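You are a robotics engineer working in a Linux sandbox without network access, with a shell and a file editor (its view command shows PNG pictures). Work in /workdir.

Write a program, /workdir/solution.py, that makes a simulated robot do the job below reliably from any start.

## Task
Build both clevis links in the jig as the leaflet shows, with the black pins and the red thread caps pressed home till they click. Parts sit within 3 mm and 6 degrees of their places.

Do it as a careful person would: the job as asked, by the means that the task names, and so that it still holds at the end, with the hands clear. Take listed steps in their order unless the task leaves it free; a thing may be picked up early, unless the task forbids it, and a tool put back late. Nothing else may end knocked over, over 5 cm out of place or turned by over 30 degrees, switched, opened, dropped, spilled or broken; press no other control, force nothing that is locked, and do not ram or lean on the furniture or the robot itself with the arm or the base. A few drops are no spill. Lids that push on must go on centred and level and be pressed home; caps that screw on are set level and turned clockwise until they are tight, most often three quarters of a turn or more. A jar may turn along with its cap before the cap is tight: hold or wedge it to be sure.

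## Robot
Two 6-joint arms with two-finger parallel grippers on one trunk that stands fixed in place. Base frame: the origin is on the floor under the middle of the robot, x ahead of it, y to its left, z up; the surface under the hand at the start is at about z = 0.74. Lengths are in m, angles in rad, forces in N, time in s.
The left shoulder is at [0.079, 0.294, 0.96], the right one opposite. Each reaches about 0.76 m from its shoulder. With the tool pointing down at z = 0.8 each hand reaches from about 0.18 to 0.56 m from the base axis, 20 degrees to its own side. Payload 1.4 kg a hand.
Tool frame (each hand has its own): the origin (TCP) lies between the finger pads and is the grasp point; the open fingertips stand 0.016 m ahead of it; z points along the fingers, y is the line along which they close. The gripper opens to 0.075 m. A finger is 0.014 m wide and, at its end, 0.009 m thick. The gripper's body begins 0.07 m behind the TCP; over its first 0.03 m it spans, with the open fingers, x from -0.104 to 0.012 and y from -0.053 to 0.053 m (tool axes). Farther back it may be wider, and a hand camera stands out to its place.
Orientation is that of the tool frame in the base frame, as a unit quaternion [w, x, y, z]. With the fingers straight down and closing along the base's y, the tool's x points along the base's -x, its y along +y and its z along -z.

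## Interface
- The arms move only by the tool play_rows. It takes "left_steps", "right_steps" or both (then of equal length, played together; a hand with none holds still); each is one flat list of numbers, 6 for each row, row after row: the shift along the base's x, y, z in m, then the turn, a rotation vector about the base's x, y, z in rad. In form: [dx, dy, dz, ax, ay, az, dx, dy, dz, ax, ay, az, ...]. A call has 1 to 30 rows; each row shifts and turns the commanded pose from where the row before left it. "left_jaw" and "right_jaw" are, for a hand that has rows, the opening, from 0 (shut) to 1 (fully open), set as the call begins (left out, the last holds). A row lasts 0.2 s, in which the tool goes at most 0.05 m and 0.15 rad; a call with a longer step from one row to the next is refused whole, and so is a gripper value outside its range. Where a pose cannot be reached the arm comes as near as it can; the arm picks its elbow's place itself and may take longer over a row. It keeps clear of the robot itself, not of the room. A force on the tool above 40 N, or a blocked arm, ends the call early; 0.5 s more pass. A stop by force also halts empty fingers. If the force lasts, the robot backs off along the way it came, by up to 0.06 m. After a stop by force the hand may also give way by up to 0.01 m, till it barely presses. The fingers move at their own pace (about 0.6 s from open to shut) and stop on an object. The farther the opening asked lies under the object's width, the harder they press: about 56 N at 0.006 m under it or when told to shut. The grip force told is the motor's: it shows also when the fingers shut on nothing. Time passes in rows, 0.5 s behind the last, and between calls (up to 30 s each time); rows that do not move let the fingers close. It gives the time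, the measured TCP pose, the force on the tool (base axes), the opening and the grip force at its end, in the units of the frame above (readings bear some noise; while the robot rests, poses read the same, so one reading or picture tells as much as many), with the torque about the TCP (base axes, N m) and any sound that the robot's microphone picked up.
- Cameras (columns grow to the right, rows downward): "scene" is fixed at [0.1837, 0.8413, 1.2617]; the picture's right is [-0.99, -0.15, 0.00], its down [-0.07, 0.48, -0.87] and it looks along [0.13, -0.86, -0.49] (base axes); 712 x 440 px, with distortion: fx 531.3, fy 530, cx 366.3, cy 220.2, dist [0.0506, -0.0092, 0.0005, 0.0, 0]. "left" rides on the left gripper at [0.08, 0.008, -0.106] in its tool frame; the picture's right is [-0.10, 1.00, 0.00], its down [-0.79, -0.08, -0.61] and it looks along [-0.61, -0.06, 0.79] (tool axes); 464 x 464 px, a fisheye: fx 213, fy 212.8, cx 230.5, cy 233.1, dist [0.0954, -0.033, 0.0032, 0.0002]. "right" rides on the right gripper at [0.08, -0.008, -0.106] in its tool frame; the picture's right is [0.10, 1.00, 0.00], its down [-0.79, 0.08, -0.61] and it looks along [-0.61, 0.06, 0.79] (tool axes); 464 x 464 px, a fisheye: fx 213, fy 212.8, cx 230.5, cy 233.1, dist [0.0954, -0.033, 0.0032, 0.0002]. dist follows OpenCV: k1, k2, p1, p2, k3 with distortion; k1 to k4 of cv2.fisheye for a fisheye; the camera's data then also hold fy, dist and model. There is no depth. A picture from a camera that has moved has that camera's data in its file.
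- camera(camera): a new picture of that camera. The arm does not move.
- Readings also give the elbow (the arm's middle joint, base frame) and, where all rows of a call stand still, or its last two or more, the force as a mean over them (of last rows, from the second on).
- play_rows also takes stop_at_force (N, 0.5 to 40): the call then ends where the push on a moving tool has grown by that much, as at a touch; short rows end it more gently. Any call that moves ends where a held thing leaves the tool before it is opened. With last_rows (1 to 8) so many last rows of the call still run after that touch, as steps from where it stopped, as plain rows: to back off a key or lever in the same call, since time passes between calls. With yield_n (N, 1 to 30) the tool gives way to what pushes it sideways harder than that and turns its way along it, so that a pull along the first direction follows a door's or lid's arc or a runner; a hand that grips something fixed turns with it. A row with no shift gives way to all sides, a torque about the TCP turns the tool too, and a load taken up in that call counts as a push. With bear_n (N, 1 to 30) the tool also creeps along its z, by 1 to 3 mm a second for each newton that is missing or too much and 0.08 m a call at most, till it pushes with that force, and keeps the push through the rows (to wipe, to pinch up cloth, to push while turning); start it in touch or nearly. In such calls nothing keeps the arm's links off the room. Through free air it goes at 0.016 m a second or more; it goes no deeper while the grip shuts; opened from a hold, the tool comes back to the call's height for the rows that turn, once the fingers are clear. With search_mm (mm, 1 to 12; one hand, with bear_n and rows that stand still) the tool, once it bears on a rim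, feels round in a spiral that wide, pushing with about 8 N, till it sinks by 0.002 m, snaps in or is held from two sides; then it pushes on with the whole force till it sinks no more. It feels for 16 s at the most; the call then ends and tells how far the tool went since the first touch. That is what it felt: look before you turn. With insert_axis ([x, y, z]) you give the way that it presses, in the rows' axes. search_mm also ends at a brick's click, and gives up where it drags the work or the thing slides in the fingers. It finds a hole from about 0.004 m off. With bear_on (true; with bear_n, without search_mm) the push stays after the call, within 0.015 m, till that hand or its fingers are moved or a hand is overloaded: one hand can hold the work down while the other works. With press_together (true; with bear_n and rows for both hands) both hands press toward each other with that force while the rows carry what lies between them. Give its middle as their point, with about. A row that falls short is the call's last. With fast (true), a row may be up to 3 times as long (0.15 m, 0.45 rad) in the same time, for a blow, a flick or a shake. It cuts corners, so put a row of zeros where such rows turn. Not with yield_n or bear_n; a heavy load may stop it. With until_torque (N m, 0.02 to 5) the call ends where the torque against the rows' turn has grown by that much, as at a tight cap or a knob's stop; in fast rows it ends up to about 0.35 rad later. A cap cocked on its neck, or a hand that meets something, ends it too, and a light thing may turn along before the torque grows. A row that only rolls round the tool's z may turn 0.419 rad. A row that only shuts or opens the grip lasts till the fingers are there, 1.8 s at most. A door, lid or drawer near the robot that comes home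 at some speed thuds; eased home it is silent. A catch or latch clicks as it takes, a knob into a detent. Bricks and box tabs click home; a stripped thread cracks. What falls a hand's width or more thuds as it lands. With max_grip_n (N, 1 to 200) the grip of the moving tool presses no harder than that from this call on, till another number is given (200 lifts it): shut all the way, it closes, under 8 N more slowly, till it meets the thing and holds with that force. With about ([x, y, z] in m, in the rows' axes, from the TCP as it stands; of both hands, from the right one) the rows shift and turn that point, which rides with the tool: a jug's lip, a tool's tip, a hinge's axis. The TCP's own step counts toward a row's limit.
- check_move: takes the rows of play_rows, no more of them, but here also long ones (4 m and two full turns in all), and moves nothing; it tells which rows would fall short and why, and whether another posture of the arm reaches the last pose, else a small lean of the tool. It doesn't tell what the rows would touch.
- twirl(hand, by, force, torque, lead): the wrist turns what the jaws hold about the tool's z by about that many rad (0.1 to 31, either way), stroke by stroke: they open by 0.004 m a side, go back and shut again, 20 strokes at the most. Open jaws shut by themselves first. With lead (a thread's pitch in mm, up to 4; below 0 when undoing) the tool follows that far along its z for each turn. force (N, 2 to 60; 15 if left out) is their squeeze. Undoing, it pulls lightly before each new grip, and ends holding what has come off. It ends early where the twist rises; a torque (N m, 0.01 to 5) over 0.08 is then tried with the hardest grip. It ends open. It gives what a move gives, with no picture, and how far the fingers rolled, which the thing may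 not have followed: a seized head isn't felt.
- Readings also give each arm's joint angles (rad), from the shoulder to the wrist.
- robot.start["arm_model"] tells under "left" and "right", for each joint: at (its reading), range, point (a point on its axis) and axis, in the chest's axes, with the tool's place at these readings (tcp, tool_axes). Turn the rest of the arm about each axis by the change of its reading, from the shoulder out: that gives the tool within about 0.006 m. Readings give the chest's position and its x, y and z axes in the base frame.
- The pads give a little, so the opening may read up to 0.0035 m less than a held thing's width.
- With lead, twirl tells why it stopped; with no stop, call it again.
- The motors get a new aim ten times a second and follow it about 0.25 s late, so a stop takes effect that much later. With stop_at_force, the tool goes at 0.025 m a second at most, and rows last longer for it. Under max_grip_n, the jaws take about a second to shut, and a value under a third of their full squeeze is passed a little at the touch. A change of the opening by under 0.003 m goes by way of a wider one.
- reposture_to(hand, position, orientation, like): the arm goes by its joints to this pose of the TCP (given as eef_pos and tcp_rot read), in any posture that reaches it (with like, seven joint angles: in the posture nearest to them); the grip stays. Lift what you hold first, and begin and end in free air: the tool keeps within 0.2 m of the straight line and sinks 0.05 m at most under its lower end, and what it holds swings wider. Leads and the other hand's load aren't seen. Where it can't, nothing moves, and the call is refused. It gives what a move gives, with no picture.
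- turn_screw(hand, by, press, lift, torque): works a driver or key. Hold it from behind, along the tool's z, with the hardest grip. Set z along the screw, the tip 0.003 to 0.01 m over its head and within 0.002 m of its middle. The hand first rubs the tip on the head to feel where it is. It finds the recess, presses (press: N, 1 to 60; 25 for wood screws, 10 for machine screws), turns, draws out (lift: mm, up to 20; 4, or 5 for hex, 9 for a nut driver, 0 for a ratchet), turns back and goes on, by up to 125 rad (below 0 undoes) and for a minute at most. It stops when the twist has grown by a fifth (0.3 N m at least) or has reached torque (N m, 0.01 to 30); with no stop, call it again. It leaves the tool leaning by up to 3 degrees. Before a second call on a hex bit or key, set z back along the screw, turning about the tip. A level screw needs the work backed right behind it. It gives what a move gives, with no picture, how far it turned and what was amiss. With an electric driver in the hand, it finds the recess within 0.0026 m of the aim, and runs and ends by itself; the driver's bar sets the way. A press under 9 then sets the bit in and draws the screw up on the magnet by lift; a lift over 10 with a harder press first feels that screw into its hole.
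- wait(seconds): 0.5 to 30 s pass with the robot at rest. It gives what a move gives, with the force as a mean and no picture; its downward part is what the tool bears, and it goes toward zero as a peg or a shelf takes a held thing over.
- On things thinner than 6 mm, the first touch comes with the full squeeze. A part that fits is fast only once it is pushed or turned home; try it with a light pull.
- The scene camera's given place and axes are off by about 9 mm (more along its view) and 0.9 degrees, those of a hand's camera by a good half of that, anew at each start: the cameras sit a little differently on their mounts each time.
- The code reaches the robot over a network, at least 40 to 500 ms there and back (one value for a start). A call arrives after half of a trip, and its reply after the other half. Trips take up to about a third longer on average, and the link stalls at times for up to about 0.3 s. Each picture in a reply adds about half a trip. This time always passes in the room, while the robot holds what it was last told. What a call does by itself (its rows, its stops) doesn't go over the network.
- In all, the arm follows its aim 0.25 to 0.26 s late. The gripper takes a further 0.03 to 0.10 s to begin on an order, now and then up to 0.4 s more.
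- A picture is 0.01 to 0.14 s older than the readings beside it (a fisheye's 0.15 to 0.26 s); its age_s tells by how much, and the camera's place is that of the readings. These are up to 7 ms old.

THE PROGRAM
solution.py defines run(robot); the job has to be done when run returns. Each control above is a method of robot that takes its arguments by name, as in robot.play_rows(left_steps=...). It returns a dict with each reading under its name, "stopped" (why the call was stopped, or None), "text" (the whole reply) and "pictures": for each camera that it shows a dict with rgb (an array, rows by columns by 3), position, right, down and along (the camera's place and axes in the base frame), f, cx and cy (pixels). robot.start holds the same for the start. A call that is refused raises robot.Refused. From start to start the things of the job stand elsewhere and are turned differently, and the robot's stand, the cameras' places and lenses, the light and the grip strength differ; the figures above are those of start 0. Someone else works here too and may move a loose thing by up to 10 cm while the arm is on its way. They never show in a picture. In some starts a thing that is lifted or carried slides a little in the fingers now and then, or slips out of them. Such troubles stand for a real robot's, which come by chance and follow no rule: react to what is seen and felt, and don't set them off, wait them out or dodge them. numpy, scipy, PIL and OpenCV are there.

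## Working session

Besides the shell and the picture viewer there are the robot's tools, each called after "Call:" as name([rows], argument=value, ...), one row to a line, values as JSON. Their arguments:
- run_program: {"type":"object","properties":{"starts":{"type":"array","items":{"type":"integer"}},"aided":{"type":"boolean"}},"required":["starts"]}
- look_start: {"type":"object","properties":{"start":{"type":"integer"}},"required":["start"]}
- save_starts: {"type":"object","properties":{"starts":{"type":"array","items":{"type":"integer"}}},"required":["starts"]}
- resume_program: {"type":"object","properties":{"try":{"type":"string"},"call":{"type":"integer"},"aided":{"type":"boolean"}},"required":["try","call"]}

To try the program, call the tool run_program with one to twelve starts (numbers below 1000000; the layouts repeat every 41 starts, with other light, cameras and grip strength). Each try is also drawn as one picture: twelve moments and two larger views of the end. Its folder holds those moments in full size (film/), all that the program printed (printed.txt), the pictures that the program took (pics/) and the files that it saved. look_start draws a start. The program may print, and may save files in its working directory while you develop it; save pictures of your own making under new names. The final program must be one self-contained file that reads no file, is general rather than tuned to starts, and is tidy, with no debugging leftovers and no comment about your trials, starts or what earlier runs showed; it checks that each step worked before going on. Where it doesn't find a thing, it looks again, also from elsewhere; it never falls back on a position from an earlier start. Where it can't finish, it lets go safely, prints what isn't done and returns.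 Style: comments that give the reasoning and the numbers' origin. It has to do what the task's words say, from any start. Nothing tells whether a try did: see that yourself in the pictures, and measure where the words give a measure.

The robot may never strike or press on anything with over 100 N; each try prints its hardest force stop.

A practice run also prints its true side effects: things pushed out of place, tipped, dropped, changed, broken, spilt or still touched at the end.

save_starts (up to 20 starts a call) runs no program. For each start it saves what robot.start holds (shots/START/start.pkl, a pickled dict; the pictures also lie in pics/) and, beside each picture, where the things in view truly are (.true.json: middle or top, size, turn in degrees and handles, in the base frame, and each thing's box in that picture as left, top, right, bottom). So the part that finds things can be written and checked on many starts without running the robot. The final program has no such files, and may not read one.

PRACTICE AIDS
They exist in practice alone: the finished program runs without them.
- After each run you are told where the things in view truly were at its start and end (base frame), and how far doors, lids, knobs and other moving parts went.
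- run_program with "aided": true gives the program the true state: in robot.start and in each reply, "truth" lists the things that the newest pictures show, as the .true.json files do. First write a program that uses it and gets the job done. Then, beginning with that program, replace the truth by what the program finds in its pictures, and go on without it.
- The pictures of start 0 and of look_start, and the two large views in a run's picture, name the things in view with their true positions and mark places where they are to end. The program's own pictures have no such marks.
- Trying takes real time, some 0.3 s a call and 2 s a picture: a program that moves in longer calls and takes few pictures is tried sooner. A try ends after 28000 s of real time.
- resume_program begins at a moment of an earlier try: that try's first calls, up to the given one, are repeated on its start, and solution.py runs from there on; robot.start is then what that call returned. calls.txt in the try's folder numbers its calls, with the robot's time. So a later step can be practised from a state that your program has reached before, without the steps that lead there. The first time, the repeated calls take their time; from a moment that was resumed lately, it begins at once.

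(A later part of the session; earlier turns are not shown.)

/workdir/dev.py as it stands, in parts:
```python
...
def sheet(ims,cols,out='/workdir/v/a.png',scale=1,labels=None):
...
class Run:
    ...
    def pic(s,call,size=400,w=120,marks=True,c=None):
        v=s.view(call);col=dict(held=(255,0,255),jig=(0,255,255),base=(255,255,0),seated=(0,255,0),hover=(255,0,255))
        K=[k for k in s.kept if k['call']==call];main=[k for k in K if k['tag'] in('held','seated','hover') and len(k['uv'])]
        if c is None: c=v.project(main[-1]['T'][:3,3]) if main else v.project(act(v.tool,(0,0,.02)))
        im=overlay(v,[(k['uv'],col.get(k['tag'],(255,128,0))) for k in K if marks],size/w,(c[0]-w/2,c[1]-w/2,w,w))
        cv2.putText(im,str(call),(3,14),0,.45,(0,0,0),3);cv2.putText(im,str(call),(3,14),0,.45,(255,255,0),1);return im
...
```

```bash
cd /workdir; cat src/75_fit.py exp/rec.py exp/e13.py
```

```text
# ---------------------------------------------------------------- fitting a part to its seat
# A fork goes in along its -x, all other parts along their -z. Sizes are in mm.

# How far a part is from its seat when its leading end meets the peg, the rails, the hole or the stud.
MOUTH = {"blue": 9.3, "green": 9.3, "bush": 9.4, "fork": 46.0, "pin": 29.7, "cap": 20.0}
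# Where its other end lies, on which the shut fingers can push, and the forces (N) to try in turn.
# About 5 N make a pin or a cap click; more than 12 N sideways would bend the wrist too far.
PUSHING = {"blue": (4.5, (6,)), "green": (4.5, (6,)), "bush": (5.5, (6,)), "fork": (57.5, (2,)),
           "pin": (21.2, (6, 12, 20)), "cap": (10.9, (5, 8, 11))}
CLICKING = ("pin", "cap")
FINGER_END = 6.0        # the thickness of a finger where it pushes sideways


def bases_of(seat):
    """The seats of the parts that this one goes into or onto, the one that it meets first coming last."""
    kind, nest, end = seat
    bar, fork = (nest, nest, 0), ("fork", nest, end)
    return {"bush": [bar], "pin": [bar, fork], "cap": [fork]}.get(kind, [])


class Fitter(Carrier):
    """One arm bringing one part to its seat; target is that seat's pose as the last picture had it."""

    def __init__(self, station, move):
        super().__init__(station, move)
        self.seat, self.out = move.goal.seat, np.eye(3)[0 if self.kind == "fork" else 2]
        self.jig = self.target = None
        self.left_at = MOUTH[self.kind]         # how far from its seat it may be once it is let go

    # ---- looking

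    def sight(self, view, learn=False):
        """Measure the part and its seat in the same picture, so that the arm's errors cancel."""
        world = self.world
        if self.load and not self.holding():
            raise Trouble(f"the {self.kind} has slipped out")

        def screens(jig, without=None):
            own = view.tool @ self.load.H if self.load else self.part.T
            return ([(part.shape, jig @ part.T, 1.5 * MM) for seat, part in world.seated.items() if seat != without]
                    + [(self.part.shape, own, 1.5 * MM)] * (without != self.seat))

        found = sight_jig(world.calibration, view, screens(world.calibration.jig()), learn)
        say("jig m%.2f l%d" % (found.match, found.length), fmt(step_between(world.calibration.jig(), found.T)), np.sqrt(np.diag(found.cov)[:3]) / MM)  #dbg
        self.jig = world.calibration.jig() if view.jig is None else view.jig
        keep(view, JIG, self.jig, "jig", screens(self.jig))  #dbg
        if self.load:
            self.load.refit(view, screens(self.jig, self.seat))
        self.target = self.jig @ seat_pose(*self.seat)
        for base in bases_of(self.seat):
            # On its pegs a bar can turn by 3 degrees. A fork slides between its rails until it is pinned.
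            part, slides = world.seated[base], self.kind == "pin" and self.load is not None
            play = spread((0.3, 0.3, 0.2), (0.2, 0.2, 1.6)) if base[0] in NESTS else spread(
                (2 if slides else 0.4, 0.9, 0.2), (0.2, 0.2, 2))
            found = fit(view, part.shape, self.jig @ seat_pose(*base), play, screens(self.jig, base), 1000)
            say("base m%.2f l%d" % (found.match, found.length), fmt(untwist(inv(self.jig @ seat_pose(*base)) @ found.T)), base[0])  #dbg
            keep(view, part.shape, found.T, "base", screens(self.jig, base))  #dbg
            if found.match > 0.5 and found.length > 80:
                part.T = inv(self.jig) @ found.T
            self.target = self.seat_on(base)

    def seat_on(self, base):
        """The seat's pose as it lies on that seated part."""
        return self.jig @ self.world.seated[base].T @ inv(seat_pose(*base)) @ seat_pose(*self.seat)

    def offset(self):
        """Where the held part is, in mm from its seat."""
        return (inv(self.target) @ self.arm.pose() @ self.load.H)[:3, 3] / MM

    def inspect(self, view):
        """How far out of its seat the part that was let go lies; None if it does not lie on its way in."""
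        self.sight(view)
        free = spread((3, 1, 0.4), (1, 0.5, 1.5)) if self.kind == "fork" else spread((0.5, 0.5, 2.5), 1.5)
        others = [(part.shape, raised(self.jig @ part.T, -2 * MM), 0) for part in self.world.seated.values()]
        fits = [fit(view, self.part.shape, self.target @ pose(self.out * far * MM), free, others, 600)
                for far in np.arange(0, self.left_at + 3, 8)]
        found = max(fits, key=lambda found: found.match + found.support)
        say("SEATED m%.2f s%.2f l%d" % (found.match, found.support, found.length), fmt(untwist(inv(self.target) @ found.T)), np.array([f.match + f.support for f in fits]))  #dbg
        keep(view, self.part.shape, found.T, "seated", others)  #dbg
        if found.match > 0.55:
            self.part.T = found.T
            return (inv(self.target) @ found.T)[:3, 3] @ self.out / MM

    def clicked(self):
        """The catch snaps as it takes, and pops if it is pulled out again."""
        return self.kind in CLICKING and self.station.sounds[-1:] in (["snap"], ["click"])

    # ---- with the part in the fingers

    def line_up(self, shift, tolerance):
        """Bring the part to its seat, shifted so, till a picture shows it there within the tolerances."""
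        for _ in range(4):
            self.arm.line(self.tool_for(self.target, shift), step=0.006, learn=0.5, shake=True)
            self.sight(self.arm.look())
            say("line_up", self.offset() - shift, fmt(step_between(self.tool_for(self.target, shift), self.arm.pose()))[3:])  #dbg
            if np.linalg.norm((self.offset() - shift) / tolerance) < 1:
                break

    def advance(self, shift):
        """Move slowly where the part may touch: the soft arm pushes with under 1 N for each mm held back."""
        self.arm.line(self.tool_for(self.target, shift), step=0.0025, learn=0)
        say("advance", np.array(shift), self.offset(), self.station.sounds)  #dbg
        return self.offset()

    def press(self, tool, point, forces):
        """Press toward the seat with growing force, until a click."""
        for force in forces:
            if not self.clicked():
                self.arm.press(tool, -self.target[:3, :3] @ self.out * force, point)
                say("press", force, fmt(step_between(tool, self.arm.pose())), self.station.sounds)  #dbg
        self.arm.relax()

    def go_in(self, aim):
        """From just before the mouth, feel whether the part goes in at aim; returns how far it got."""
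        mouth = MOUTH[self.kind]
        at = self.advance(aim - (6 if self.kind == "pin" else 8) * UP)
        if self.kind == "pin" and at[2] < mouth - 2.5:
            # Once it is in the fork's upper ear, the pin draws the fork into line with the bush.
            self.target = self.seat_on(bases_of(self.seat)[0])
            self.advance(aim - 6 * UP)
        if self.kind in CLICKING and at[2] < mouth - 2.5:
            at = self.advance(aim - 16 * UP)
        return at

    def enter(self):
        """Get the part's leading end onto the pegs or the stud, or into the hole.

        The chamfers catch it from about a millimetre off. Pictures tell its place well but for its distance
        from the camera, so each miss is used to weigh how much farther it may truly be."""
        mouth, farther, taken = MOUTH[self.kind], np.linspace(-6, 6, 25), 0
        odds = (1 + (farther / 1.7) ** 2) ** -1.5
        for count, aside in enumerate((0, 0, 0, 0.7, -0.7, 0, 0.7, -0.7, 1.3, -1.3)):
            own = unit(self.load.H[:3, 3] - self.world.calibration.mount(self.arm.hand)[:3, 3])
            ray = self.target[:3, :3].T @ self.arm.pose()[:3, :3] @ own
            aim = aside * unit(np.cross(ray, UP)) + mouth * UP
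            self.line_up(aim + 3.5 * UP, (0.8, 0.8, 2.5))
            at = self.go_in(aim)
            if at[2] < mouth - (10 if self.kind in CLICKING else 3):
                return
            miss = at - mouth * UP + np.outer(farther - taken, ray)
            odds *= 1 - 0.8 * np.exp(-(miss[:, :2] ** 2).sum(1) / 2)
            if count < 3 and at[2] > mouth - 4:
                # It stands on the rim, or up to 1 mm lower on a chamfer; a bar gives way by 2 mm more.
                beyond = miss[:, 2] - np.clip(miss[:, 2], -3 if self.kind == "bush" else -1, 0.3)
                odds *= 0.1 + np.exp(-beyond ** 2)
            best = farther[np.convolve(odds, np.ones(3), "same").argmax()]
            say("BLOCKED", at, ray, best)  #dbg
            self.advance(at * (1, 1, 0) + (mouth + 4) * UP)
            self.load.shift(own * (best - taken) * MM)
            taken = best
        raise Trouble(f"the {self.kind} does not go in")

    def drop_in(self):
        """A bar or a bush: the fingertips meet the work first, and it falls the last bit."""
        self.enter()
        self.press(self.tool_for(self.target), self.load.H[:3, 3], (2,))

    def snap_in(self):
        self.enter()
        for _ in range(3):
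            if self.offset()[2] > 5 and not self.clicked():
                self.advance((0, 0, max(2, self.offset()[2] - 12)))
        self.press(self.tool_for(self.target), self.load.H[:3, 3], (5, 8, 11))

    def lay_in(self):
        """A fork is set on the plate with just its round nose between the rails, which then guide it. Held, it
        would jam on the bar as the wrist bends, so it is let go before that and pushed the rest of the way."""
        self.line_up((43, 0, 3.5), (2, 1.3, 2))
        self.advance((43, 0, 0))
        if self.move.width < 0.05:      # else a finger is in front of its nose
            self.advance((28, 0, 0))
        self.left_at = self.offset()[0]
        self.advance((self.left_at, 0, -2))
        self.arm.relax()

    def fit_in(self):
        self.carry(self.move.place)
        self.sight(self.arm.look(), learn=True)
        self.station.sounds.clear()
        {"fork": self.lay_in, "pin": self.snap_in, "cap": self.snap_in}.get(self.kind, self.drop_in)()
        self.let_go()

    def back_out(self):
        """Draw the held part out the way it went in."""
        far = MOUTH[self.kind] + 4 - self.offset() @ self.out
        self.arm.line(pose(self.target[:3, :3] @ self.out * max(far, 0) * MM) @ self.arm.pose(), step=0.005, learn=0)

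    # ---- with the part let go

    def pushing_grips(self):
        """Poses of the tool in the seat's frame, its shut fingers on the seated part's end, with their point
        of touch and lean. Parts that lie level are pushed with the outside of a finger, the others with the tips."""
        end, outward = self.out * PUSHING[self.kind][0] * MM, self.target[:3, :3] @ self.out
        level = abs(outward[2]) < 0.5
        yaws = heading(outward) + np.array([90, -90]) * DEG if level else np.arange(-120, 121, 15) * DEG
        for yaw, tilt in product(yaws, (-30, -25, -18, -10, 0, 10, 20)):
            R = tool_axes(yaw, tilt * DEG)
            x, z = near_tip(tilt, 7 * level)
            touch = np.array([x, -np.sign(R[:, 1] @ outward) * FINGER_END * level, z]) * MM
            yield inv(self.target) @ pose(act(self.target, end) - R @ touch, R), touch, abs(tilt)

    def push(self):
        """Push the part home with shut fingers."""
        G, touch, lean = (np.array(column) for column in zip(*self.pushing_grips()))
        opening = {"bush": 0.011, "fork": 0, "cap": 0}.get(self.kind, 0.005)
        back, near = (pose(self.out * far * MM) for far in (self.left_at + 6, 6))
        ways = np.stack([self.target @ back @ G, self.target @ near @ G], 1)
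        # Where loose parts leave no room at all, they have to be brushed aside.
        best = (self.station.best_of(ways, lean / 20, opening, self.world.room())
                or self.station.best_of(ways, lean / 20, opening, Room(self.world.fixed(), self.world.walls)))
        if not best:
            raise Trouble(f"no hand gets behind the {self.kind}")
        self.arm, G, touch = self.station.use(best[0]), G[best[1]], touch[best[1]]
        say("PUSH", best[0], ypr(self.target @ G), self.left_at)  #dbg
        room = Room(self.world.things() + [(self.part.shape, self.part.T)], self.world.walls)
        self.arm.travel(raised(self.target @ back @ G, 0.018 * (opening == 0)), room, opening)
        self.sight(self.arm.look())
        self.arm.line(self.target @ back @ G, step=0.006, learn=0.5, shake=True)
        self.arm.settle(self.target @ back @ G, (2, 2, 1.5))
        self.arm.line(self.target @ G, step=0.004, learn=0)
        self.press(self.target @ G, touch, PUSHING[self.kind][1])
        keep(self.arm.look(), self.part.shape, self.target, "pushed")  #dbg
        clear = self.target @ pose(self.out * 0.008) @ inv(self.target) @ self.arm.pose()
        self.arm.line(clear, raised(clear, 0.02), step=0.008, learn=0)

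    def is_home(self):
        """Pins and caps are home when they have clicked; the others when a picture shows them there."""
        if self.kind in CLICKING:
            return self.clicked()
        far = self.inspect(self.arm.look())
        return far is not None and far < 1.8

    def finish(self):
        """See the part home. If that fails, it counts as loose again."""
        world, part = self.world, self.part
        home = self.kind != "fork" and self.is_home()
        for _ in range(2):
            if not home:
                self.push()
                home = self.is_home()
        far = None
        for yaw in (0, 1, -1):
            view = not home and far is None and self.station.view_of(self.target[:3, 3], yaw)
            if view:
                self.arm, far = self.station.arms[view.hand], self.inspect(view)
                home = far is not None and far < 2.2 and self.kind not in CLICKING
        if home:
            say("HOME", self.seat)  #dbg
            part.T = seat_pose(*self.seat)
            world.seated[self.seat] = part
        elif far is None:
            self.station.find_again(part, self.target[:3, 3])
        else:
            say("STUCK", self.seat, far)  #dbg
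            part.way_out = self.target[:3, :3] @ self.out * max(MOUTH[self.kind] + 2 - far, 1) * MM
            part.failures += 1
            world.loose.append(part)
import pickle,time,traceback
np.set_printoptions(precision=2,suppress=True,linewidth=200)
def fmt(x): return np.r_[x[:3]*1000,np.degrees(x[3:])]
def ypr(T):
    R=T[:3,:3];y=R[:,1];yaw=np.arctan2(-y[0],y[1]);M=rot(2,-yaw)@R;roll=np.arctan2(M[2,1],M[1,1]);M=rot(0,-roll)@M
    return '%d/%d/%d'%tuple(np.round(np.degrees([yaw,roll,np.arctan2(M[0,2],-M[2,2])])))
REC=[None];LOG=[];KEPT=[]
def say(*a):
    r=REC[0];line='%4d %4.0f '%(r.calls,r.last.get('time',0))+' '.join(('%.2f'%x if isinstance(x,float) else ' '.join(str(x).split())) for x in a)
    with open('log.txt','a') as f: f.write(line+'\n')
    if a[0] in('MOVE','NO MOVE') and JOB:
        W=JOB[0].station.world;SNAP.append(dict(call=r.calls,x=W.calibration.x.copy(),loose=[(p.kind,p.T.copy(),p.failures) for p in W.loose],seated={k:p.T.copy() for k,p in W.seated.items()}))
    if a[0] in('TROUBLE','TROUBLE again','STUCK','NO MOVE'): BAD.append(a[0]+' '+str(a[1])[:50])
    if a[0] in('MOVE','NO MOVE','search') and (len(BAD)>LIMIT[0] or r.last.get('time',0)>LIMIT[1]): raise Abort()
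class Abort(Exception): pass
JOB=[];SNAP=[];BAD=[];LIMIT=[99,1e9]
def keep(view,shape,T,tag,screens=()):
    name=[k for k,s in dict(SHAPES,jig=JIG,rack=RACK).items() if s is shape][0]
    KEPT.append(dict(call=REC[0].pics[-1]['call'],tag=tag,name=name,T=T,cam=view.T,tool=view.tool,uv=Outline(view,shape,T,[*view.screens,*screens]).uv.astype(np.float32)))
class Rec:
    def __init__(s,r): s.r=r;s.start=r.start;s.pics=[];s.tag='';s.last=r.start;s.calls=0;s.Refused=r.Refused;s.texts=[];REC[0]=s;s.keys=set(r.start)
    def play_rows(s,**k):
        s.calls+=1;s.last=r=s.r.play_rows(**k);s.texts.append((s.calls,s.tag,k,r['text']))
        extra=[l for l in r['text'].split('\n') if not l.startswith(('time','left_','right_','chest','left joints','right joints','stops so far'))]
        if extra: say('   TEXT',extra)
        return r
    def check_move(s,**k): s.calls+=1;return s.r.check_move(**k)
    def camera(s,camera):
        s.calls+=1;r=s.r.camera(camera=camera);p=dict(r['pictures'][camera]);p.pop('rgb')
        s.pics.append(dict(call=s.calls,pic=p,hand=camera,tag=s.tag,truth=r.get('truth'),read={k:v for k,v in s.last.items() if k not in('pictures','truth','text')}));return r
def dump(job=None):
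    r=REC[0];pickle.dump(dict(pics=r.pics,texts=r.texts,kept=KEPT,truth=r.start.get('truth'),snap=SNAP,world=job and job.station.world and {k:job.station.world.__dict__[k] for k in('rack','table')},calibration=job and job.station.calibration.__dict__,colour=job and {h:a.table_colour for h,a in job.station.arms.items()}),open('log.pkl','wb'))
def run(robot):
    robot=Rec(robot);job=Job(robot);t0=time.time();JOB.append(job);LIMIT[:]=6,1600
    try: job.build()
    except Abort: print('ABORT')
    except Exception as e: say(traceback.format_exc()[-1200:]);print(repr(e)[:200])
    try: job.leave();job.station.view_of(job.station.calibration.jig()[:3,3],0);job.station.park()
    except Exception as e: print(repr(e)[:100])
    say('UNDONE',job.undone())
    dump(job);print('undone',len(job.undone()),'bad',len(BAD),'wall %.0f'%(time.time()-t0))
```

```bash
cd /workdir; cat lg lb; ./lb 018 19 | head -80; cat exp/t34.py
```

```text
#!/bin/bash
# lg run start [from to] [pattern to drop]
awk -v a=${3:-0} -v b=${4:-99999} '$1>=a && $1<=b' /workdir/runs/$(printf %03d $1)_start$2/log.txt | grep -v -E "TEXT \['stops so far: [^']*'\]" | grep -v -E "${5:- (held|jig|base|settle|carry|hover|width) }" | cut -c1-${W:-150}
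#!/bin/bash
# lb run start : only what went badly, with the move it belongs to
grep -E " (MOVE|TROUBLE|STUCK|BLOCKED|REPLAN|NO MOVE|Traceback|search) " /workdir/runs/$(printf %03d $1)_start$2/log.txt | awk '$3=="MOVE"{m=$0;next} $3=="BLOCKED"{if(m){print m;m=""};b++;next} $3=="search"{if(m){print m;m=""};s++;next} {if(m){print m;m=""}; if(b||s)print "        blocked "b" search "s;b=0;s=0; print}' | sed "s/[(),']//g; s/  */ /g; s/the right arm was stopped//; s/the left arm was stopped//" | cut -c1-${W:-140}
# per insertion: estimate - truth of held part in jig frame, split along the camera ray and across
exec(open('/workdir/exp/t26.py').read().split("if __name__")[0])
np.set_printoptions(precision=1)
for st in sys.argv[2:]:
    R=Run(int(sys.argv[1]),int(st));J=jig_true(R);moves=[s['call'] for s in R.L['snap']];out={}
    blocked=[int(l.split()[0]) for l in open(R.dir+'/log.txt') if ' BLOCKED ' in l]
    for call,p in R.pics.items():
        K={k['tag']:k for k in R.kept if k['call']==call}
        if 'jig' not in K or 'held' not in K: continue
        k=K['held'];M=J@inv(K['jig']['T']);c=act(M,centre(k['name'],k['T']));tr=[t['centre'] for t in p['truth'] if kindof(t)==k['name']]
        if not tr: continue
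        d=min((c-t for t in tr),key=np.linalg.norm)/MM
        if np.linalg.norm(d)>12: continue
        ray=unit(c-act(M,k['cam'][:3,3]));side=unit(np.cross(ray,M[:3,:3]@k['tool'][:3,0]));up=np.cross(side,ray)
        m=max(x for x in moves if x<call);out.setdefault((m,k['name'],p['hand']),[]).append(np.r_[d@ray,d@up,d@side,d])
    for (m,n,h),d in out.items():
        nxt=min([x for x in moves if x>m]+[9999]);d=np.array(d)[:3].mean(0)
        if n in('bush','pin','cap'): print(st,m,n,h[0],'ray/up/side',d[:3],'xyz',d[3:],'B'*sum(m<b<nxt for b in blocked))./lb: line 3: printf: 018: invalid octal number
grep: /workdir/runs/001_start19/log.txt: No such file or directory
```

```bash
cd /workdir; cat dev.py; ls runs/018_start19 | head; cat runs/018_start19/printed.txt | tail -30
```

```text
import json,pickle,glob,sys,os,time
for _f in sorted(glob.glob('/workdir/src/[1-8]*.py')): exec(compile(open(_f).read(),_f,'exec'))
np.set_printoptions(precision=2,suppress=True,linewidth=170)
def load(i): return pickle.load(open(f'/workdir/shots/{i}/start.pkl','rb'))
def truth(i):
    out=[]
    for c in ('scene','left','right'):
        for t in json.load(open(f'/workdir/shots/{i}/pics/000_{c}.true.json'))['things']:
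            if not any(t['name']==o['name'] and t['centre']==o['centre'] for o in out): out.append(t)
    return out
def sheet(ims,cols,out='/workdir/v/a.png',scale=1,labels=None):
    ims=[np.clip(i,0,255).astype(np.uint8) for i in ims]
    ims=[np.dstack([i]*3) if i.ndim==2 else i for i in ims]
    ims=[cv2.resize(i,None,fx=scale,fy=scale,interpolation=cv2.INTER_CUBIC if scale>1 else cv2.INTER_AREA) if scale!=1 else i.copy() for i in ims]
    H=max(i.shape[0] for i in ims);W=max(i.shape[1] for i in ims)
    ims=[cv2.copyMakeBorder(i,0,H-i.shape[0],0,W-i.shape[1],cv2.BORDER_CONSTANT) for i in ims]
    if labels is not None:
        for i,l in zip(ims,labels): cv2.putText(i,str(l),(3,14),0,.45,(0,0,0),3);cv2.putText(i,str(l),(3,14),0,.45,(255,255,0),1)
    while len(ims)%cols: ims.append(np.zeros_like(ims[0]))
    cv2.imwrite(out,np.vstack([np.hstack(ims[i:i+cols]) for i in range(0,len(ims),cols)])[:,:,::-1])
def rundir(n): return glob.glob(f'/workdir/runs/{n:03d}_*')[0]
def runlog(n): return pickle.load(open(rundir(n)+'/log.pkl','rb'))
def gam(im,g=.7): return (255*(np.clip(im,0,255)/255.)**g).astype(np.uint8)
def overlay(v,items,scale=3,crop=None,g=.7):
    if crop is None: crop=(0,0,464,464)
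    x,y,w,h=crop
    M=np.array([[scale,0,(.5-x)*scale-.5],[0,scale,(.5-y)*scale-.5]],float)
    im=cv2.warpAffine(gam(v.rgb,g),M,(int(w*scale),int(h*scale)),flags=cv2.INTER_CUBIC)
    for uv,col in items:
        for p in uv: cv2.circle(im,tuple(np.round((M@np.r_[p,1])*16).astype(int)),12,col,-1,cv2.LINE_AA,4)
    return im
def show(v,shape,T,size=300,screens=(),pad=1.4,col=(255,0,255),extra=()):
    uv=Outline(v,shape,T,screens).uv
    if len(uv)==0: uv=v.project(T[:3,3])[None]
    c=(uv.min(0)+uv.max(0))/2;w=max(np.ptp(uv,axis=0).max()*pad,30)
    return overlay(v,[(uv,col)]+list(extra),size/w,(c[0]-w/2,c[1]-w/2,w,w))
def q2R(q): return Rotation.from_quat([q[1],q[2],q[3],q[0]]).as_matrix()
def toolT(d,h): return pose(d[h+'_eef_pos'],q2R(d[h+'_tcp_rot']))
def fmt(x): return np.r_[x[:3]*1000,np.degrees(x[3:])]
def pics(n,start):
    L=pickle.load(open(glob.glob(f'/workdir/runs/{n:03d}_start{start}')[0]+'/log.pkl','rb'));V=[]
    for d in L['pics']:
        v=View(d['pic']);v.hand=h=d['hand'];v.tag=d['tag'];v.q=inverse(h,toolT(d['read'],h))[0];v.width=d['read'][h+'_gripper_width'];v.truth=d['truth'];V.append(v)
    return V,L['truth']
KN=dict(steel='fork',bronze='bush',black='pin',red='cap',blue='blue',green='green')
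def kindof(t): return KN.get(t['name'].split()[0])
def truepose(t):
    y=t['yaw']*DEG;n=t['name'].split()[0];c=np.array(t['centre'])
    if n=='steel': return pose(c,rot(2,y))@pose((-.0225,0,0))
    if n=='red': return pose(c,rot(2,y)@rot(0,np.pi/2))
    return pose(c,rot(2,y))
def data(name='data12'):
    D=pickle.load(open(f'/workdir/exp/{name}.pkl','rb'))
    for st,(V,tr,C) in D.items():
        W=[]
        for v in V:
            w=View.__new__(View);w.__dict__.update(v.__dict__);w.rgb=v.rgb.astype(np.float32);w.cache={};place_view(C,w);W.append(w)
        yield st,W,tr,C
def mosaic(V,W,step=3):
    P=grid(MAP_CORNER[0]+np.arange(0,760,step)*MM,MAP_CORNER[1]+np.arange(0,1280,step)*MM,TABLE);M0=[plain_sight(v) for v in V]
    im=np.dstack([top_view(V,[v.rgb[...,c].copy() for v in V],M0,P) for c in range(3)]);R=W.room()
    im[cv2.Canny((W.walls[::step,::step]>0).astype(np.uint8)*255,50,100)>0]=(255,0,0);im[cv2.Canny((R.near[::step,::step]>.741).astype(np.uint8)*255,50,100)>0]=(255,0,255);return im[::-1,::-1]
def say(*a): pass
def keep(*a): pass
from PIL import Image
class Run:
    def __init__(s,n,st):
        s.dir=f'/workdir/runs/{n:03d}_start{st}';s.L=pickle.load(open(s.dir+'/log.pkl','rb'));s.pics={p['call']:p for p in s.L['pics']};s.kept=s.L['kept']
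        s.files=sorted((f for f in glob.glob(s.dir+'/pics/*.png') if not os.path.basename(f).startswith('000_')),key=lambda f:int(os.path.basename(f).split('_')[0]))
    def view(s,call,balance=True):
        d=s.pics[call];h=d['hand'];f=s.files[sorted(s.pics).index(call)]
        v=View(dict(d['pic'],rgb=np.array(Image.open(f).convert('RGB'))));v.hand=h;v.q=inverse(h,toolT(d['read'],h))[0];v.width=d['read'][h+'_gripper_width'];v.truth=d['truth'];v.call=call
        if balance and s.L['colour'][h] is not None: v.balance(s.L['colour'][h])
        k=[k for k in s.kept if k['call']==call]
        if k: v.T,v.tool=k[-1]['cam'],k[-1]['tool'];v.screens=[(gripper(v.width+2*MM),v.tool,MM),(SLAB,np.eye(4),3*MM)]
        else: C=Calibration();C.__dict__.update(s.L['calibration']);place_view(C,v)
        return v
    def shift(s): return int(os.path.basename(s.files[0]).split('_')[0])-min(s.pics)
    def pic(s,call,size=400,w=120,marks=True,c=None):
        v=s.view(call);col=dict(held=(255,0,255),jig=(0,255,255),base=(255,255,0),seated=(0,255,0),hover=(255,0,255))
        K=[k for k in s.kept if k['call']==call];main=[k for k in K if k['tag'] in('held','seated','hover') and len(k['uv'])]
        if c is None: c=v.project(main[-1]['T'][:3,3]) if main else v.project(act(v.tool,(0,0,.02)))
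        im=overlay(v,[(k['uv'],col.get(k['tag'],(255,128,0))) for k in K if marks],size/w,(c[0]-w/2,c[1]-w/2,w,w))
        cv2.putText(im,str(call),(3,14),0,.45,(0,0,0),3);cv2.putText(im,str(call),(3,14),0,.45,(255,255,0),1);return im
def scatter(x,y,xr,yr,cols=None,size=240,step=5):
    im=np.full((size,size,3),255,np.uint8);f=lambda a,b:(int((a+xr)/2/xr*(size-1)),int((yr-b)/2/yr*(size-1)))
    for g in np.arange(-100*step,100*step,step): c=(120,)*3 if g==0 else (220,)*3;cv2.line(im,f(g,-yr),f(g,yr),c);cv2.line(im,f(-xr,g),f(xr,g),c)
    for i,(a,b) in enumerate(zip(x,y)): cv2.circle(im,f(np.clip(a,-xr,xr),np.clip(b,-yr,yr)),2,(0,0,255) if cols is None else cols[i],-1)
    return cv2.copyMakeBorder(im,1,1,1,1,cv2.BORDER_CONSTANT)
calls.txt
film
film.png
log.pkl
log.txt
pics
printed.txt
solution.py
ABORT
undone 4 bad 4 wall 4358
```

```bash
cd /workdir; export OMP_NUM_THREADS=1; ./lb 18 19 | head -60; python3 exp/t34.py 18 19; W=170 ./lg 18 19 0 200 "xxx" | head -120
```

```text
 384 823 MOVE pin green 1 right cost 1.4 w17 [ 0.66 -0.05 0.76] 30/0/44 direct
 395 847 TROUBLE the fingers did not get the pin
 400 857 MOVE pin blue 1 left cost 1.5 w17 [0.63 0.04 0.76] -10/-1/38 direct
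 441 948 MOVE pin blue -1 left cost 1.7 w17 [0.67 0.01 0.76] -20/0/50 direct
 blocked 12 search 1
 550 1175 TROUBLE the pin does not go in
 560 1196 MOVE pin green 1 left cost 2.0 w17 [0.67 0.01 0.76] -20/0/55 direct
 660 1409 MOVE cap blue -1 right cost 2.1 w16 [ 0.49 -0.35 0.76] -25/0/12 direct
 blocked 1 search 1
 672 1434 TROUBLE : stopped in row 7 right hand: the held thing left the tool; the commanded pose is now the measured one
 677 1441 MOVE cap blue -1 right cost 2.2 w16 [ 0.47 -0.25 0.75] -30/0/0 direct
 blocked 10 search 1
 774 1643 TROUBLE the cap does not go in
19 86 bush l ray/up/side [ 2.4  0.5 -0.3] xyz [-0.3 -0.9 -2.3] 
19 120 bush r ray/up/side [ 2.   0.3 -0.2] xyz [ 0.5 -0.7 -1.8] 
19 146 bush r ray/up/side [ 0.9  0.8 -0.1] xyz [-0.1 -0.  -1.2] 
19 175 bush r ray/up/side [ 2.8  0.6 -0.1] xyz [ 0.3 -0.5 -2.8] 
19 356 pin r ray/up/side [1.1 0.  0.5] xyz [ 0.8 -0.2 -0.9] 
19 400 pin l ray/up/side [-1.8 -0.3 -0.5] xyz [0.5 1.6 1. ] BB
19 560 pin l ray/up/side [-0.5 -0.3  0.1] xyz [0.3 0.4 0.3] B
19 609 pin r ray/up/side [-1.3 -0.3 -0.5] xyz [-0.6 -0.5  1.2] 
19 677 cap r ray/up/side [ 2.3  0.7 -0.4] xyz [ 0.2  0.9 -2.3] BBBBBBBBBB
  30   41 found ['blue', 'green', 'bush', 'bush', 'bush', 'bush', 'fork', 'fork', 'fork', 'fork', 'pin', 'pin', 'pin', 'pin', 'cap', 'cap', 'cap', 'cap']
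  30   41 MOVE ('blue', 'blue', 0) right cost 0.8 w18 [ 0.56 -0.08 0.74] -4/-1/20 direct
  31   65 lookout 0/0/30 parallax 37 steep 34
  33   68 first [ 0.62 2.64 -0.03 0.35 0.04 0.06] True
  36   72 hover [ 1.41 1.98 -2.88 0.89 -1.1 -0.72] m0.83 s0.83 l516
  36   72 hover [ 0.49 -2.09 -0.11 0.45 -0.45 -0.24] m0.83 s0.78 l565
  39  109 settle [-0.89 1.86 -0.36]
  41  115 settle [-1.17 -0.38 -0.38]
  42  116 width 17.00 17.50 [ 1.2 -0. -0.04 0. 0.24 -0. ]
  44  118 held [ 0.27 -0.2 -0.07 0.47 -0.16 -0.07] m0.88 s0.76 l620
  46  125 jig m0.97 l1160 [-0.47 1.17 0.45 0.02 0.25 0.03] [0.09 0.2 0.19]
  46  125 held [ 0.02 0.59 -0. -1.37 -0.17 0.05] m0.82 s0.75 l623
  48  129 jig m0.96 l1111 [-0.18 0.83 0.41 0.04 0.15 -0.04] [0.09 0.2 0.18]
  48  129 held [ 0.01 0.12 -0.04 -0.21 -0.84 0.06] m0.83 s0.74 l628
  48  129 line_up [-1.12 1.06 -0.11] [ 0.62 0.38 -0.06]
  50  133 jig m0.98 l1107 [-0.17 0.97 0.44 0.08 0.1 -0.05] [0.09 0.2 0.18]
  50  133 held [ 0.05 -0.15 0.02 0.07 0.16 0.13] m0.83 s0.75 l623
  50  133 line_up [-0.72 0.16 -2.2 ] [-0.41 0.43 -0.18]
  52  138 jig m0.98 l1157 [ 0.83 -0.07 0.31 0.17 0.21 -0.28] [0.09 0.19 0.19]
  52  138 held [ 0.04 0.03 -0.09 0.04 0.05 -0.06] m0.80 s0.75 l624
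  52  138 line_up [1.8 0.3 1.49] [ 0.1 -0.11 0.28]
  54  142 jig m0.97 l1146 [ 0.18 0.51 0.36 0.14 0.14 -0.22] [0.09 0.19 0.19]
  54  142 held [-0. -0.01 0.08 -0.25 -0.02 0.18] m0.82 s0.74 l623
  54  142 line_up [ 1.76 -0.54 0.12] [-0. 0.17 -0.37]
  55  145 advance [0. 0. 1.3] [-0.25 0.23 0.6 ] []
  56  147 press 2 [-0.63 -0.17 -0.12 0.26 -0.01 0.18] []
  60  152 jig m0.96 l1247 [ 0.99 -0.5 0.68 0.08 0.11 -0.11] [0.09 0.2 0.19]
  60  152 SEATED m0.89 s0.81 l761 [ 0.24 0.66 -0.08 0.8 -0.59 0.01] [1.69 1.69]
  60  152 HOME ('blue', 'blue', 0)
  60  152 MOVE ('green', 'green', 0) left cost 3.0 w25 [0.61 0.15 0.74] -67/1/30 direct
  61  158 lookout -45/0/30 parallax 39 steep 34
  63  162 first [ 3.52 -0.9 -0.01 0.6 -0.05 0.33] True
  66  167 hover [ 0.46 -0.1 -0.71 0.2 -0.11 0.16] m0.90 s0.75 l569
  66  167 hover [ 0.47 0.2 -1.02 -1.19 0.37 -1.02] m0.88 s0.66 l727
  69  176 settle [ 1.06 0.04 -0.1 ]
  70  177 width 23.70 25.20 [-0.25 0. 0.27 0. 0.19 -0. ]
  72  179 held [-0.91 0.18 -1.05 1.01 0.91 0.01] m0.81 s0.58 l853
  74  184 jig m0.93 l887 [ 0.77 -0.88 1.43 -0.48 0.25 0.01] [0.19 0.14 0.17]
  74  184 held [-0.05 0.24 -0.04 -0.43 -0.4 0.44] m0.91 s0.64 l857
  76  188 jig m0.89 l891 [-0.48 -2.18 0.74 -0.32 0.29 -0.14] [0.19 0.14 0.16]
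  76  188 held [ 0.03 -0.03 -0. 0.06 0.06 -0.03] m0.92 s0.62 l857
  76  188 line_up [-0.9 -1.12 -0.99] [0.08 0.31 0.15]
  78  192 jig m0.92 l886 [ 0.2 -1.14 0.52 -0.29 0.23 -0.15] [0.19 0.14 0.17]
  78  192 held [-0.01 0.02 0.06 -0.05 -0.11 0.08] m0.93 s0.62 l855
  78  192 line_up [-1.03 0.38 0.04] [ 0.23 0.09 -0.08]
  80  196 jig m0.90 l854 [ 0.75 -0.65 0.7 -0.32 0.24 0. ] [0.19 0.15 0.16]
  80  196 held [ 0.03 -0.02 -0.07 0. 0.04 -0.07] m0.95 s0.65 l857
  80  196 line_up [-0. 0.2 -1.86] [ 0.23 0.31 -0.06]
  81  199 advance [0. 0. 1.3] [-0.35 0.36 1.03] []
  82  201 press 2 [-0.89 -0.22 -0.03 -0.21 -0.12 0.14] []
  86  206 jig m0.94 l691 [ 0.15 -1.4 0.48 -0.3 0.35 -0.16] [0.19 0.18 0.18]
  86  206 SEATED m0.88 s0.65 l841 [ 0.24 -0.15 0.62 -0.13 0.14 -0.11] [1.52 1.53]
  86  206 HOME ('green', 'green', 0)
  86  206 MOVE ('bush', 'blue', 1) left cost 0.0 w20 [ 0.3 -0.17 0.75] -170/0/0 direct
  86  206 lookout -170/0/0 parallax 33 steep 27
  88  212 first [-1.35 -4.14 0. -0.09 -0.02 -0. ] True
  91  217 hover [-0. -0.06 -0.12 -0.09 -0.02 -0. ] m0.89 s0.75 l105
  91  217 hover [ 0.72 0.3 -1.23 -0.11 0.19 -0. ] m0.82 s0.67 l123
  94  225 settle [ 0.32 -0.36 0.48]
  95  227 width 18.30 20.00 [ 0.25 0. -0.48 0. 0.12 -0. ]
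  97  228 held [-0.37 -0.05 -0.27 0.08 -1.04 -0.01] m0.66 s0.49 l123
  99  234 jig m1.00 l680 [ 0.68 -0.69 0.51 -0.36 0.12 0.06] [0.11 0.24 0.33]
  99  234 held [-0. -0.13 -0.16 0.1 1.08 -0.01] m0.79 s0.65 l125
  99  234 base m0.61 l139 [-0.27 0.18 0.07 -0.01 -0.02 0.04] blue
 101  238 jig m0.99 l696 [ 0.33 -0.62 0.27 -0.22 0.18 0.07] [0.11 0.24 0.32]
 101  238 held [-0.2 0.03 0.01 -0.11 -0.69 -0.01] m0.84 s0.65 l125
 101  238 base m0.78 l176 [-0.14 0.23 0.03 -0.01 0.03 0.23] blue
 101  238 line_up [-1.61 -1.08 3.48] [-0.75 -0.36 -0.38]
 103  242 jig m0.99 l690 [ 0.28 -0.34 0.38 -0.25 0.14 0.07] [0.11 0.24 0.32]
 103  242 held [ 0.08 -0.15 -0.07 0.25 0.22 -0.02] m0.75 s0.64 l126
 103  242 base m0.63 l144 [-0.11 0.13 0.01 -0.01 0.01 0.21] blue
 103  242 line_up [ 0.01 0.7 -0.5 ] [0.11 0.54 0.13]
 104  245 advance [0. 0. 1.4] [-0.87 1.03 5.75] []
 105  247 press 2 [-0.86 -0.17 5.38 -0.22 -0.18 -0.12] []
 109  251 jig m0.97 l673 [-0.45 -1.22 0.7 -0.31 0.01 -0. ] [0.11 0.24 0.35]
 109  251 base m0.81 l218 [ 0.18 0.18 -0.01 -0.01 0.1 0.99] blue
 109  251 SEATED m0.63 s0.58 l131 [ 0.08 0.19 5.49 0.13 0.83 -0. ] [1.13 1.21]
 109  251 PUSH left -120/0/0 9.40
 111  256 jig m1.00 l714 [-0.81 -1.28 0.02 -0. 0.44 -0.2 ] [0.16 0.21 0.36]
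 111  256 base m0.64 l343 [0.13 0.17 0.11 0.04 0.16 1.02] blue
 114  265 settle [-0.59 -0.03 -0.6 ]
 116  269 press 6 [-2.87 3.2 0.46 0.69 0.48 0.34] []
 120  273 jig m0.99 l719 [-0.23 -0.52 0.06 0.03 0.42 -0.12] [0.15 0.22 0.37]
 120  273 base m0.65 l352 [-0.02 0.14 0.17 0.08 0.23 0.48] blue
 120  273 SEATED m0.89 s0.74 l106 [ 0.24 0.28 -0.83 -0.52 -0.19 0.01] [1.63 1.63]
 120  273 HOME ('bush', 'blue', 1)
 120  273 MOVE ('bush', 'green', 1) right cost 0.3 w20 [ 0.38 -0.29 0.75] 70/0/0 direct
 121  280 lookout 75/0/-10 parallax 44 steep 17
 123  284 first [ 0.54 -0.45 -0. 0.04 -0. -0. ] True
 126  289 hover [-0.11 -0.26 -0.94 0.02 -0. 0. ] m0.93 s0.81 l119
 126  289 hover [-1.2 -0.78 -3. -0.15 0.06 -0. ] m0.87 s0.76 l129
 129  297 settle [0.79 0.8 0.12]
 130  298 width 18.50 20.00 [-1.03 -0. -0.11 -0. 0.1 0. ]
 132  300 held [-1.29 0.14 -1.31 -0.43 -1.07 -0.01] m0.69 s0.58 l132
 134  307 jig m1.00 l802 [-0.11 1.67 -0.2 0.12 -0.13 0.16] [0.17 0.18 0.26]
 134  307 held [-0.04 0.09 0.31 0.32 0.26 -0.05] m0.80 s0.59 l134
 134  307 base m0.67 l397 [-0.19 -0.29 0.13 -0.04 0.08 0.22] green
 136  311 jig m0.99 l782 [ 0.39 0.14 0.01 0.03 -0.17 0.03] [0.18 0.18 0.26]
 136  311 held [ 0.16 0.03 -0.04 0.19 0.38 0.01] m0.72 s0.58 l136
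 136  311 base m0.65 l365 [-0.31 -0.04 0.12 -0.04 0.08 -0.12] green
 136  311 line_up [ 0.43 0.77 -0.21] [-0.06 0.59 0.3 ]
 138  315 jig m1.00 l779 [ 0.73 -0.37 -0.09 0.04 -0.1 -0.16] [0.18 0.18 0.25]
 138  315 held [-0.12 -0.05 -0.01 -0. 0.02 0. ] m0.76 s0.57 l134
 138  315 base m0.70 l407 [-0.38 0.01 0.14 -0.05 0.06 -0.02] green
 138  315 line_up [-0.16 -0.93 0.66] [ 0.18 -0.2 0.03]
 140  319 jig m0.99 l791 [ 0.08 0.22 0.05 -0.03 -0.01 -0.12] [0.18 0.18 0.25]
 140  319 held [-0.02 0.03 0. 0.05 -0.06 -0.01] m0.73 s0.58 l134
 140  319 base m0.69 l381 [-0.29 -0.08 0.14 -0.04 0.11 0.02] green
 140  319 line_up [-0.79 -0.03 -0.14] [-0.09 0.09 -0.13]
 141  323 advance [0. 0. 1.4] [-0.67 0.68 6.08] []
 142  325 press 2 [-0.21 -1.15 5.42 -0.13 -0.02 -0.03] []
 146  329 jig m0.99 l791 [-0.08 0.28 0.43 -0.11 -0.06 -0. ] [0.18 0.18 0.27]
 146  329 base m0.58 l367 [-0.07 0.08 0.07 -0.04 0.13 0.2 ] green
 146  329 SEATED m0.85 s0.69 l118 [ 0.28 -0.19 0.4 0.26 0.86 0. ] [1.54 1.54]
 146  329 HOME ('bush', 'green', 1)
 146  329 MOVE ('bush', 'green', -1) right cost 0.0 w20 [ 0.32 -0.24 0.75] 90/0/0 direct
 146  329 lookout 90/0/-10 parallax 44 steep 17
 148  336 first [-1.17 -0.38 -0. 0.03 -0.03 0. ] True
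 151  342 hover [-0.04 -0.18 -0.65 0.03 -0.02 -0. ] m0.96 s0.81 l119
 151  342 hover [-0.96 -0.54 -1.52 0.02 0.08 -0. ] m0.89 s0.76 l132
```

```bash
cd /workdir; export OMP_NUM_THREADS=1; W=150 ./lg 18 19 655 720 " (jig|base) " ; cat exp/t37.py; python3 exp/t37.py 18 19
```

```text
 656 1402 settle [-0.5 0.2 0.38]
 657 1405 TEXT ['heard: snap']
 660 1409 HOME ('pin', 'blue', -1)
 660 1409 MOVE ('cap', 'blue', -1) right cost 2.1 w16 [ 0.49 -0.35 0.76] -25/0/12 direct
 660 1409 lookout -25/0/12 parallax 44 steep 27
 662 1414 first [ 0.66 -4.17 -0. 0.15 0.29 -0.24] True
 665 1420 hover [ 0.38 0.52 -1.14 0.13 0.25 0.11] m1.00 s0.79 l105
 665 1420 hover [-1.06 -0.23 -2.92 0.12 0.3 0.13] m1.00 s0.80 l88
 668 1428 settle [ 0.35 -0.49 -0.19]
 669 1429 width 17.50 16.50 [-0.48 -0. 0.29 -0. 0.22 -0. ]
 671 1431 held [0.59 0.1 0.96 0.04 0.77 0.17] m0.78 s0.54 l100
 672 1434 TEXT ['stopped in row 7 (right hand): the held thing left the tool; the commanded pose is now the measured one']
 672 1434 TROUBLE the right arm was stopped: stopped in row 7 (right hand): the held thing left the tool; the commanded pose is now the measured one
 677 1441 search cap [ 0.47 -0.33 0.82] right ['cap', 'cap', 'cap', 'cap']
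 677 1441 MOVE ('cap', 'blue', -1) right cost 2.2 w16 [ 0.47 -0.25 0.75] -30/0/0 direct
 677 1441 lookout -30/0/0 parallax 44 steep 27
 679 1450 first [ 2.49 -2.27 -0. 0.07 0.1 2.12] True
 682 1456 hover [ 0.12 0.34 -0.62 0.06 0.1 0.14] m1.00 s0.77 l91
 682 1456 hover [-0.7 1.11 -3.47 0.14 0.25 0.26] m1.00 s0.79 l91
 685 1463 settle [-0.1 0.03 -0.18]
 686 1465 width 15.30 16.50 [ 0.1 -0. 0.18 0. -0.09 0. ]
 688 1466 held [0.05 0.02 0.05 0. 0.04 0.02] m0.76 s0.55 l42
 690 1473 held [ 0.17 -0.01 -0.1 -0.02 -0.17 0.09] m0.94 s0.61 l42
 692 1477 held [ 0.01 0.07 -0.06 -0.01 0.01 -0.06] m1.00 s0.64 l41
 692 1477 line_up [ 0.4 -1.25 0.9 ] [-0.22 0.04 0.04]
 694 1481 held [-0.05 -0.05 -0.04 0.01 0.02 0.1 ] m1.00 s0.63 l42
 694 1481 line_up [-0.37 0.24 1. ] [-0.03 -0.12 -0.23]
 695 1484 advance [ 0. 0. 12.] [-1.88 -0.32 17.27] []
 696 1486 advance [0. 0. 4.] [-1.94 -0.27 16.33] []
 696 1486 BLOCKED [-1.94 -0.27 16.33] [ 0.78 -0.08 -0.62] -0.50
 697 1488 advance [-1.94 -0.27 24. ] [-1.61 -1.82 24.13] []
 699 1492 held [ 0.02 0.13 0.06 -0.01 0.07 -0.18] m0.95 s0.67 l41
 699 1492 line_up [-3.63 0.13 -2.08] [ 0.04 -0.1 0.16]
 701 1496 held [ 0.06 0. -0.02 -0. -0.11 -0.1 ] m0.95 s0.62 l41
 701 1496 line_up [ 0.25 -0.69 -0.53] [0.11 0.28 0.2 ]
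 702 1499 advance [ 0. 0. 12.] [-1.16 -0.9 17.23] []
 703 1502 advance [0. 0. 4.] [ 0.1 -0.95 16.07] []
 703 1502 BLOCKED [ 0.1 -0.95 16.07] [ 0.77 -0.08 -0.63] -4.50
 704 1504 advance [ 0.1 -0.95 24. ] [ 2.73 -1.89 24.61] []
 706 1507 held [-0.2 -0.15 0.14 0.02 0.24 0.34] m0.95 s0.61 l44
 706 1507 line_up [ 1.89 -0.27 1.17] [-0.23 0.01 -0.59]
 708 1511 held [ 0.01 0.01 -0.01 0.01 -0.02 -0.02] m0.85 s0.63 l44
 708 1511 line_up [ 0.52 0.37 -1.35] [-0.05 -0.03 0.07]
 709 1514 advance [ 0. 0. 12.] [ 0.02 -1.18 19.51] []
 709 1514 BLOCKED [ 0.02 -1.18 19.51] [ 0.78 -0.07 -0.62] -4.50
 710 1515 advance [ 0.02 -1.18 24. ] [ 1.13 -1.58 25.1 ] []
 712 1518 held [ 0.03 0.03 0.06 -0.01 0.02 -0.09] m1.00 s0.63 l42
 712 1518 line_up [-0.84 -0.76 1.01] [-0.12 -0.02 0.04]
 714 1522 held [ 0.02 -0.08 0.04 -0. -0.02 0.09] m1.00 s0.64 l44
 714 1522 line_up [-1.63 0.91 0.34] [ 0.1 -0.21 -0.07]
 716 1527 held [-0.05 0.07 -0.13 0.01 -0.01 -0.02] m0.93 s0.61 l44
 716 1527 line_up [ 2.08 -0.45 -0.77] [ 0.14 0.09 -0.04]
 718 1531 held [ 0.01 0.01 0.08 -0.02 -0.01 -0.09] m1.00 s0.63 l42
 718 1531 line_up [ 0.64 -1.85 1.58] [ 0.02 0.31 -0.09]
 719 1534 advance [-0.07 -0.7 12. ] [-0.96 -1.71 19.77] []
 719 1534 BLOCKED [-0.96 -1.71 19.77] [ 0.77 -0.08 -0.63] -4.50
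 720 1536 advance [-0.96 -1.71 24. ] [ 1.11 -1.65 24.61] []
# unexplained moves of parts between consecutive pictures
exec(open('/workdir/dev.py').read())
np.set_printoptions(precision=0)
for st in sys.argv[2:]:
    R=Run(int(sys.argv[1]),int(st));last={}
    log=[l for l in open(R.dir+'/log.txt') if ' MOVE ' in l]
    for c in sorted(R.pics):
        tr=R.pics[c]['truth']
        for t in tr:
            key=t.get('id',t['name']);p=np.array(t['centre'])*1000
        names={t['name'] for t in tr}
        for n in names:
            now=[(np.array(t['centre'])*1000,t.get('tilt',0)) for t in tr if t['name']==n]
            for p,tl in now:
                if n in last and min(np.linalg.norm(p-q) for q in last[n])>8 and p[2]<772:
                    mv=[l for l in log if int(l.split()[0])<c];mv=' '.join(mv[-1].split()[3:6]) if mv else ''
                    if kindof(t:={'name':n}) and not (kindof(t) in mv.split(',')[0]  and 225<p[0]<450 and abs(p[1])<200 and p[2]>759) and c>31: print(st,c,n,p,tl,'during',mv)
                last.setdefault(n,[]).append(p)
            last[n]=last[n][-400:]
19 44 blue link bar [559. -75. 760.] 1 during ('blue', 'blue', 0)
19 72 green link bar [605. 164. 757.] 1 during ('green', 'green', 0)
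19 99 red thread cap [ 508. -346.  754.] 89 during ('bush', 'blue', 1)
19 99 black lock pin [682.  22. 761.] 0 during ('bush', 'blue', 1)
19 132 bronze bush [ 388. -289.  767.] 1 during ('bush', 'green', 1)
19 159 bronze bush [ 333. -235.  767.] 1 during ('bush', 'green', -1)
19 192 bronze bush [524.   9. 765.] 0 during ('bush', 'blue', -1)
19 220 steel clevis fork [507. 150. 767.] 90 during ('fork', 'green', 1)
19 288 steel clevis fork [539. 268. 766.] 90 during ('fork', 'green', -1)
19 327 steel clevis fork [491. 260. 770.] 90 during ('fork', 'blue', -1)
19 400 black lock pin [652. -36. 748.] 82 during ('pin', 'green', 1)
19 627 black lock pin [651. -38. 764.] 81 during ('pin', 'blue', -1)
19 671 red thread cap [ 555. -238.  769.] 78 during ('cap', 'blue', -1)
19 671 red thread cap [ 538. -274.  770.] 78 during ('cap', 'blue', -1)
19 671 red thread cap [ 522. -311.  770.] 78 during ('cap', 'blue', -1)
19 671 red thread cap [ 506. -347.  770.] 78 during ('cap', 'blue', -1)
19 677 red thread cap [ 500. -196.  748.] 90 during ('cap', 'blue', -1)
19 677 red thread cap [ 479. -240.  748.] 89 during ('cap', 'blue', -1)
19 677 red thread cap [ 469. -279.  748.] 89 during ('cap', 'blue', -1)
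19 677 red thread cap [ 515. -338.  754.] 89 during ('cap', 'blue', -1)
19 688 red thread cap [ 479. -241.  770.] 90 during ('cap', 'blue', -1)
```

```bash
cd /workdir; export OMP_NUM_THREADS=1; cat > /tmp/a.py <<'E'
exec(open('/workdir/dev.py').read())
R=Run(18,19)
print([c for c in R.pics if 655<c<700])
sheet([R.pic(662,450,200,False),R.pic(665,450,110,False),R.pic(671,450,130,False),R.pic(677,450,300,False,c=(231,200))],2)
E
python3 /tmp/a.py
```

```text
[659, 662, 665, 671, 677, 679, 682, 688, 690, 692, 694, 699]
```

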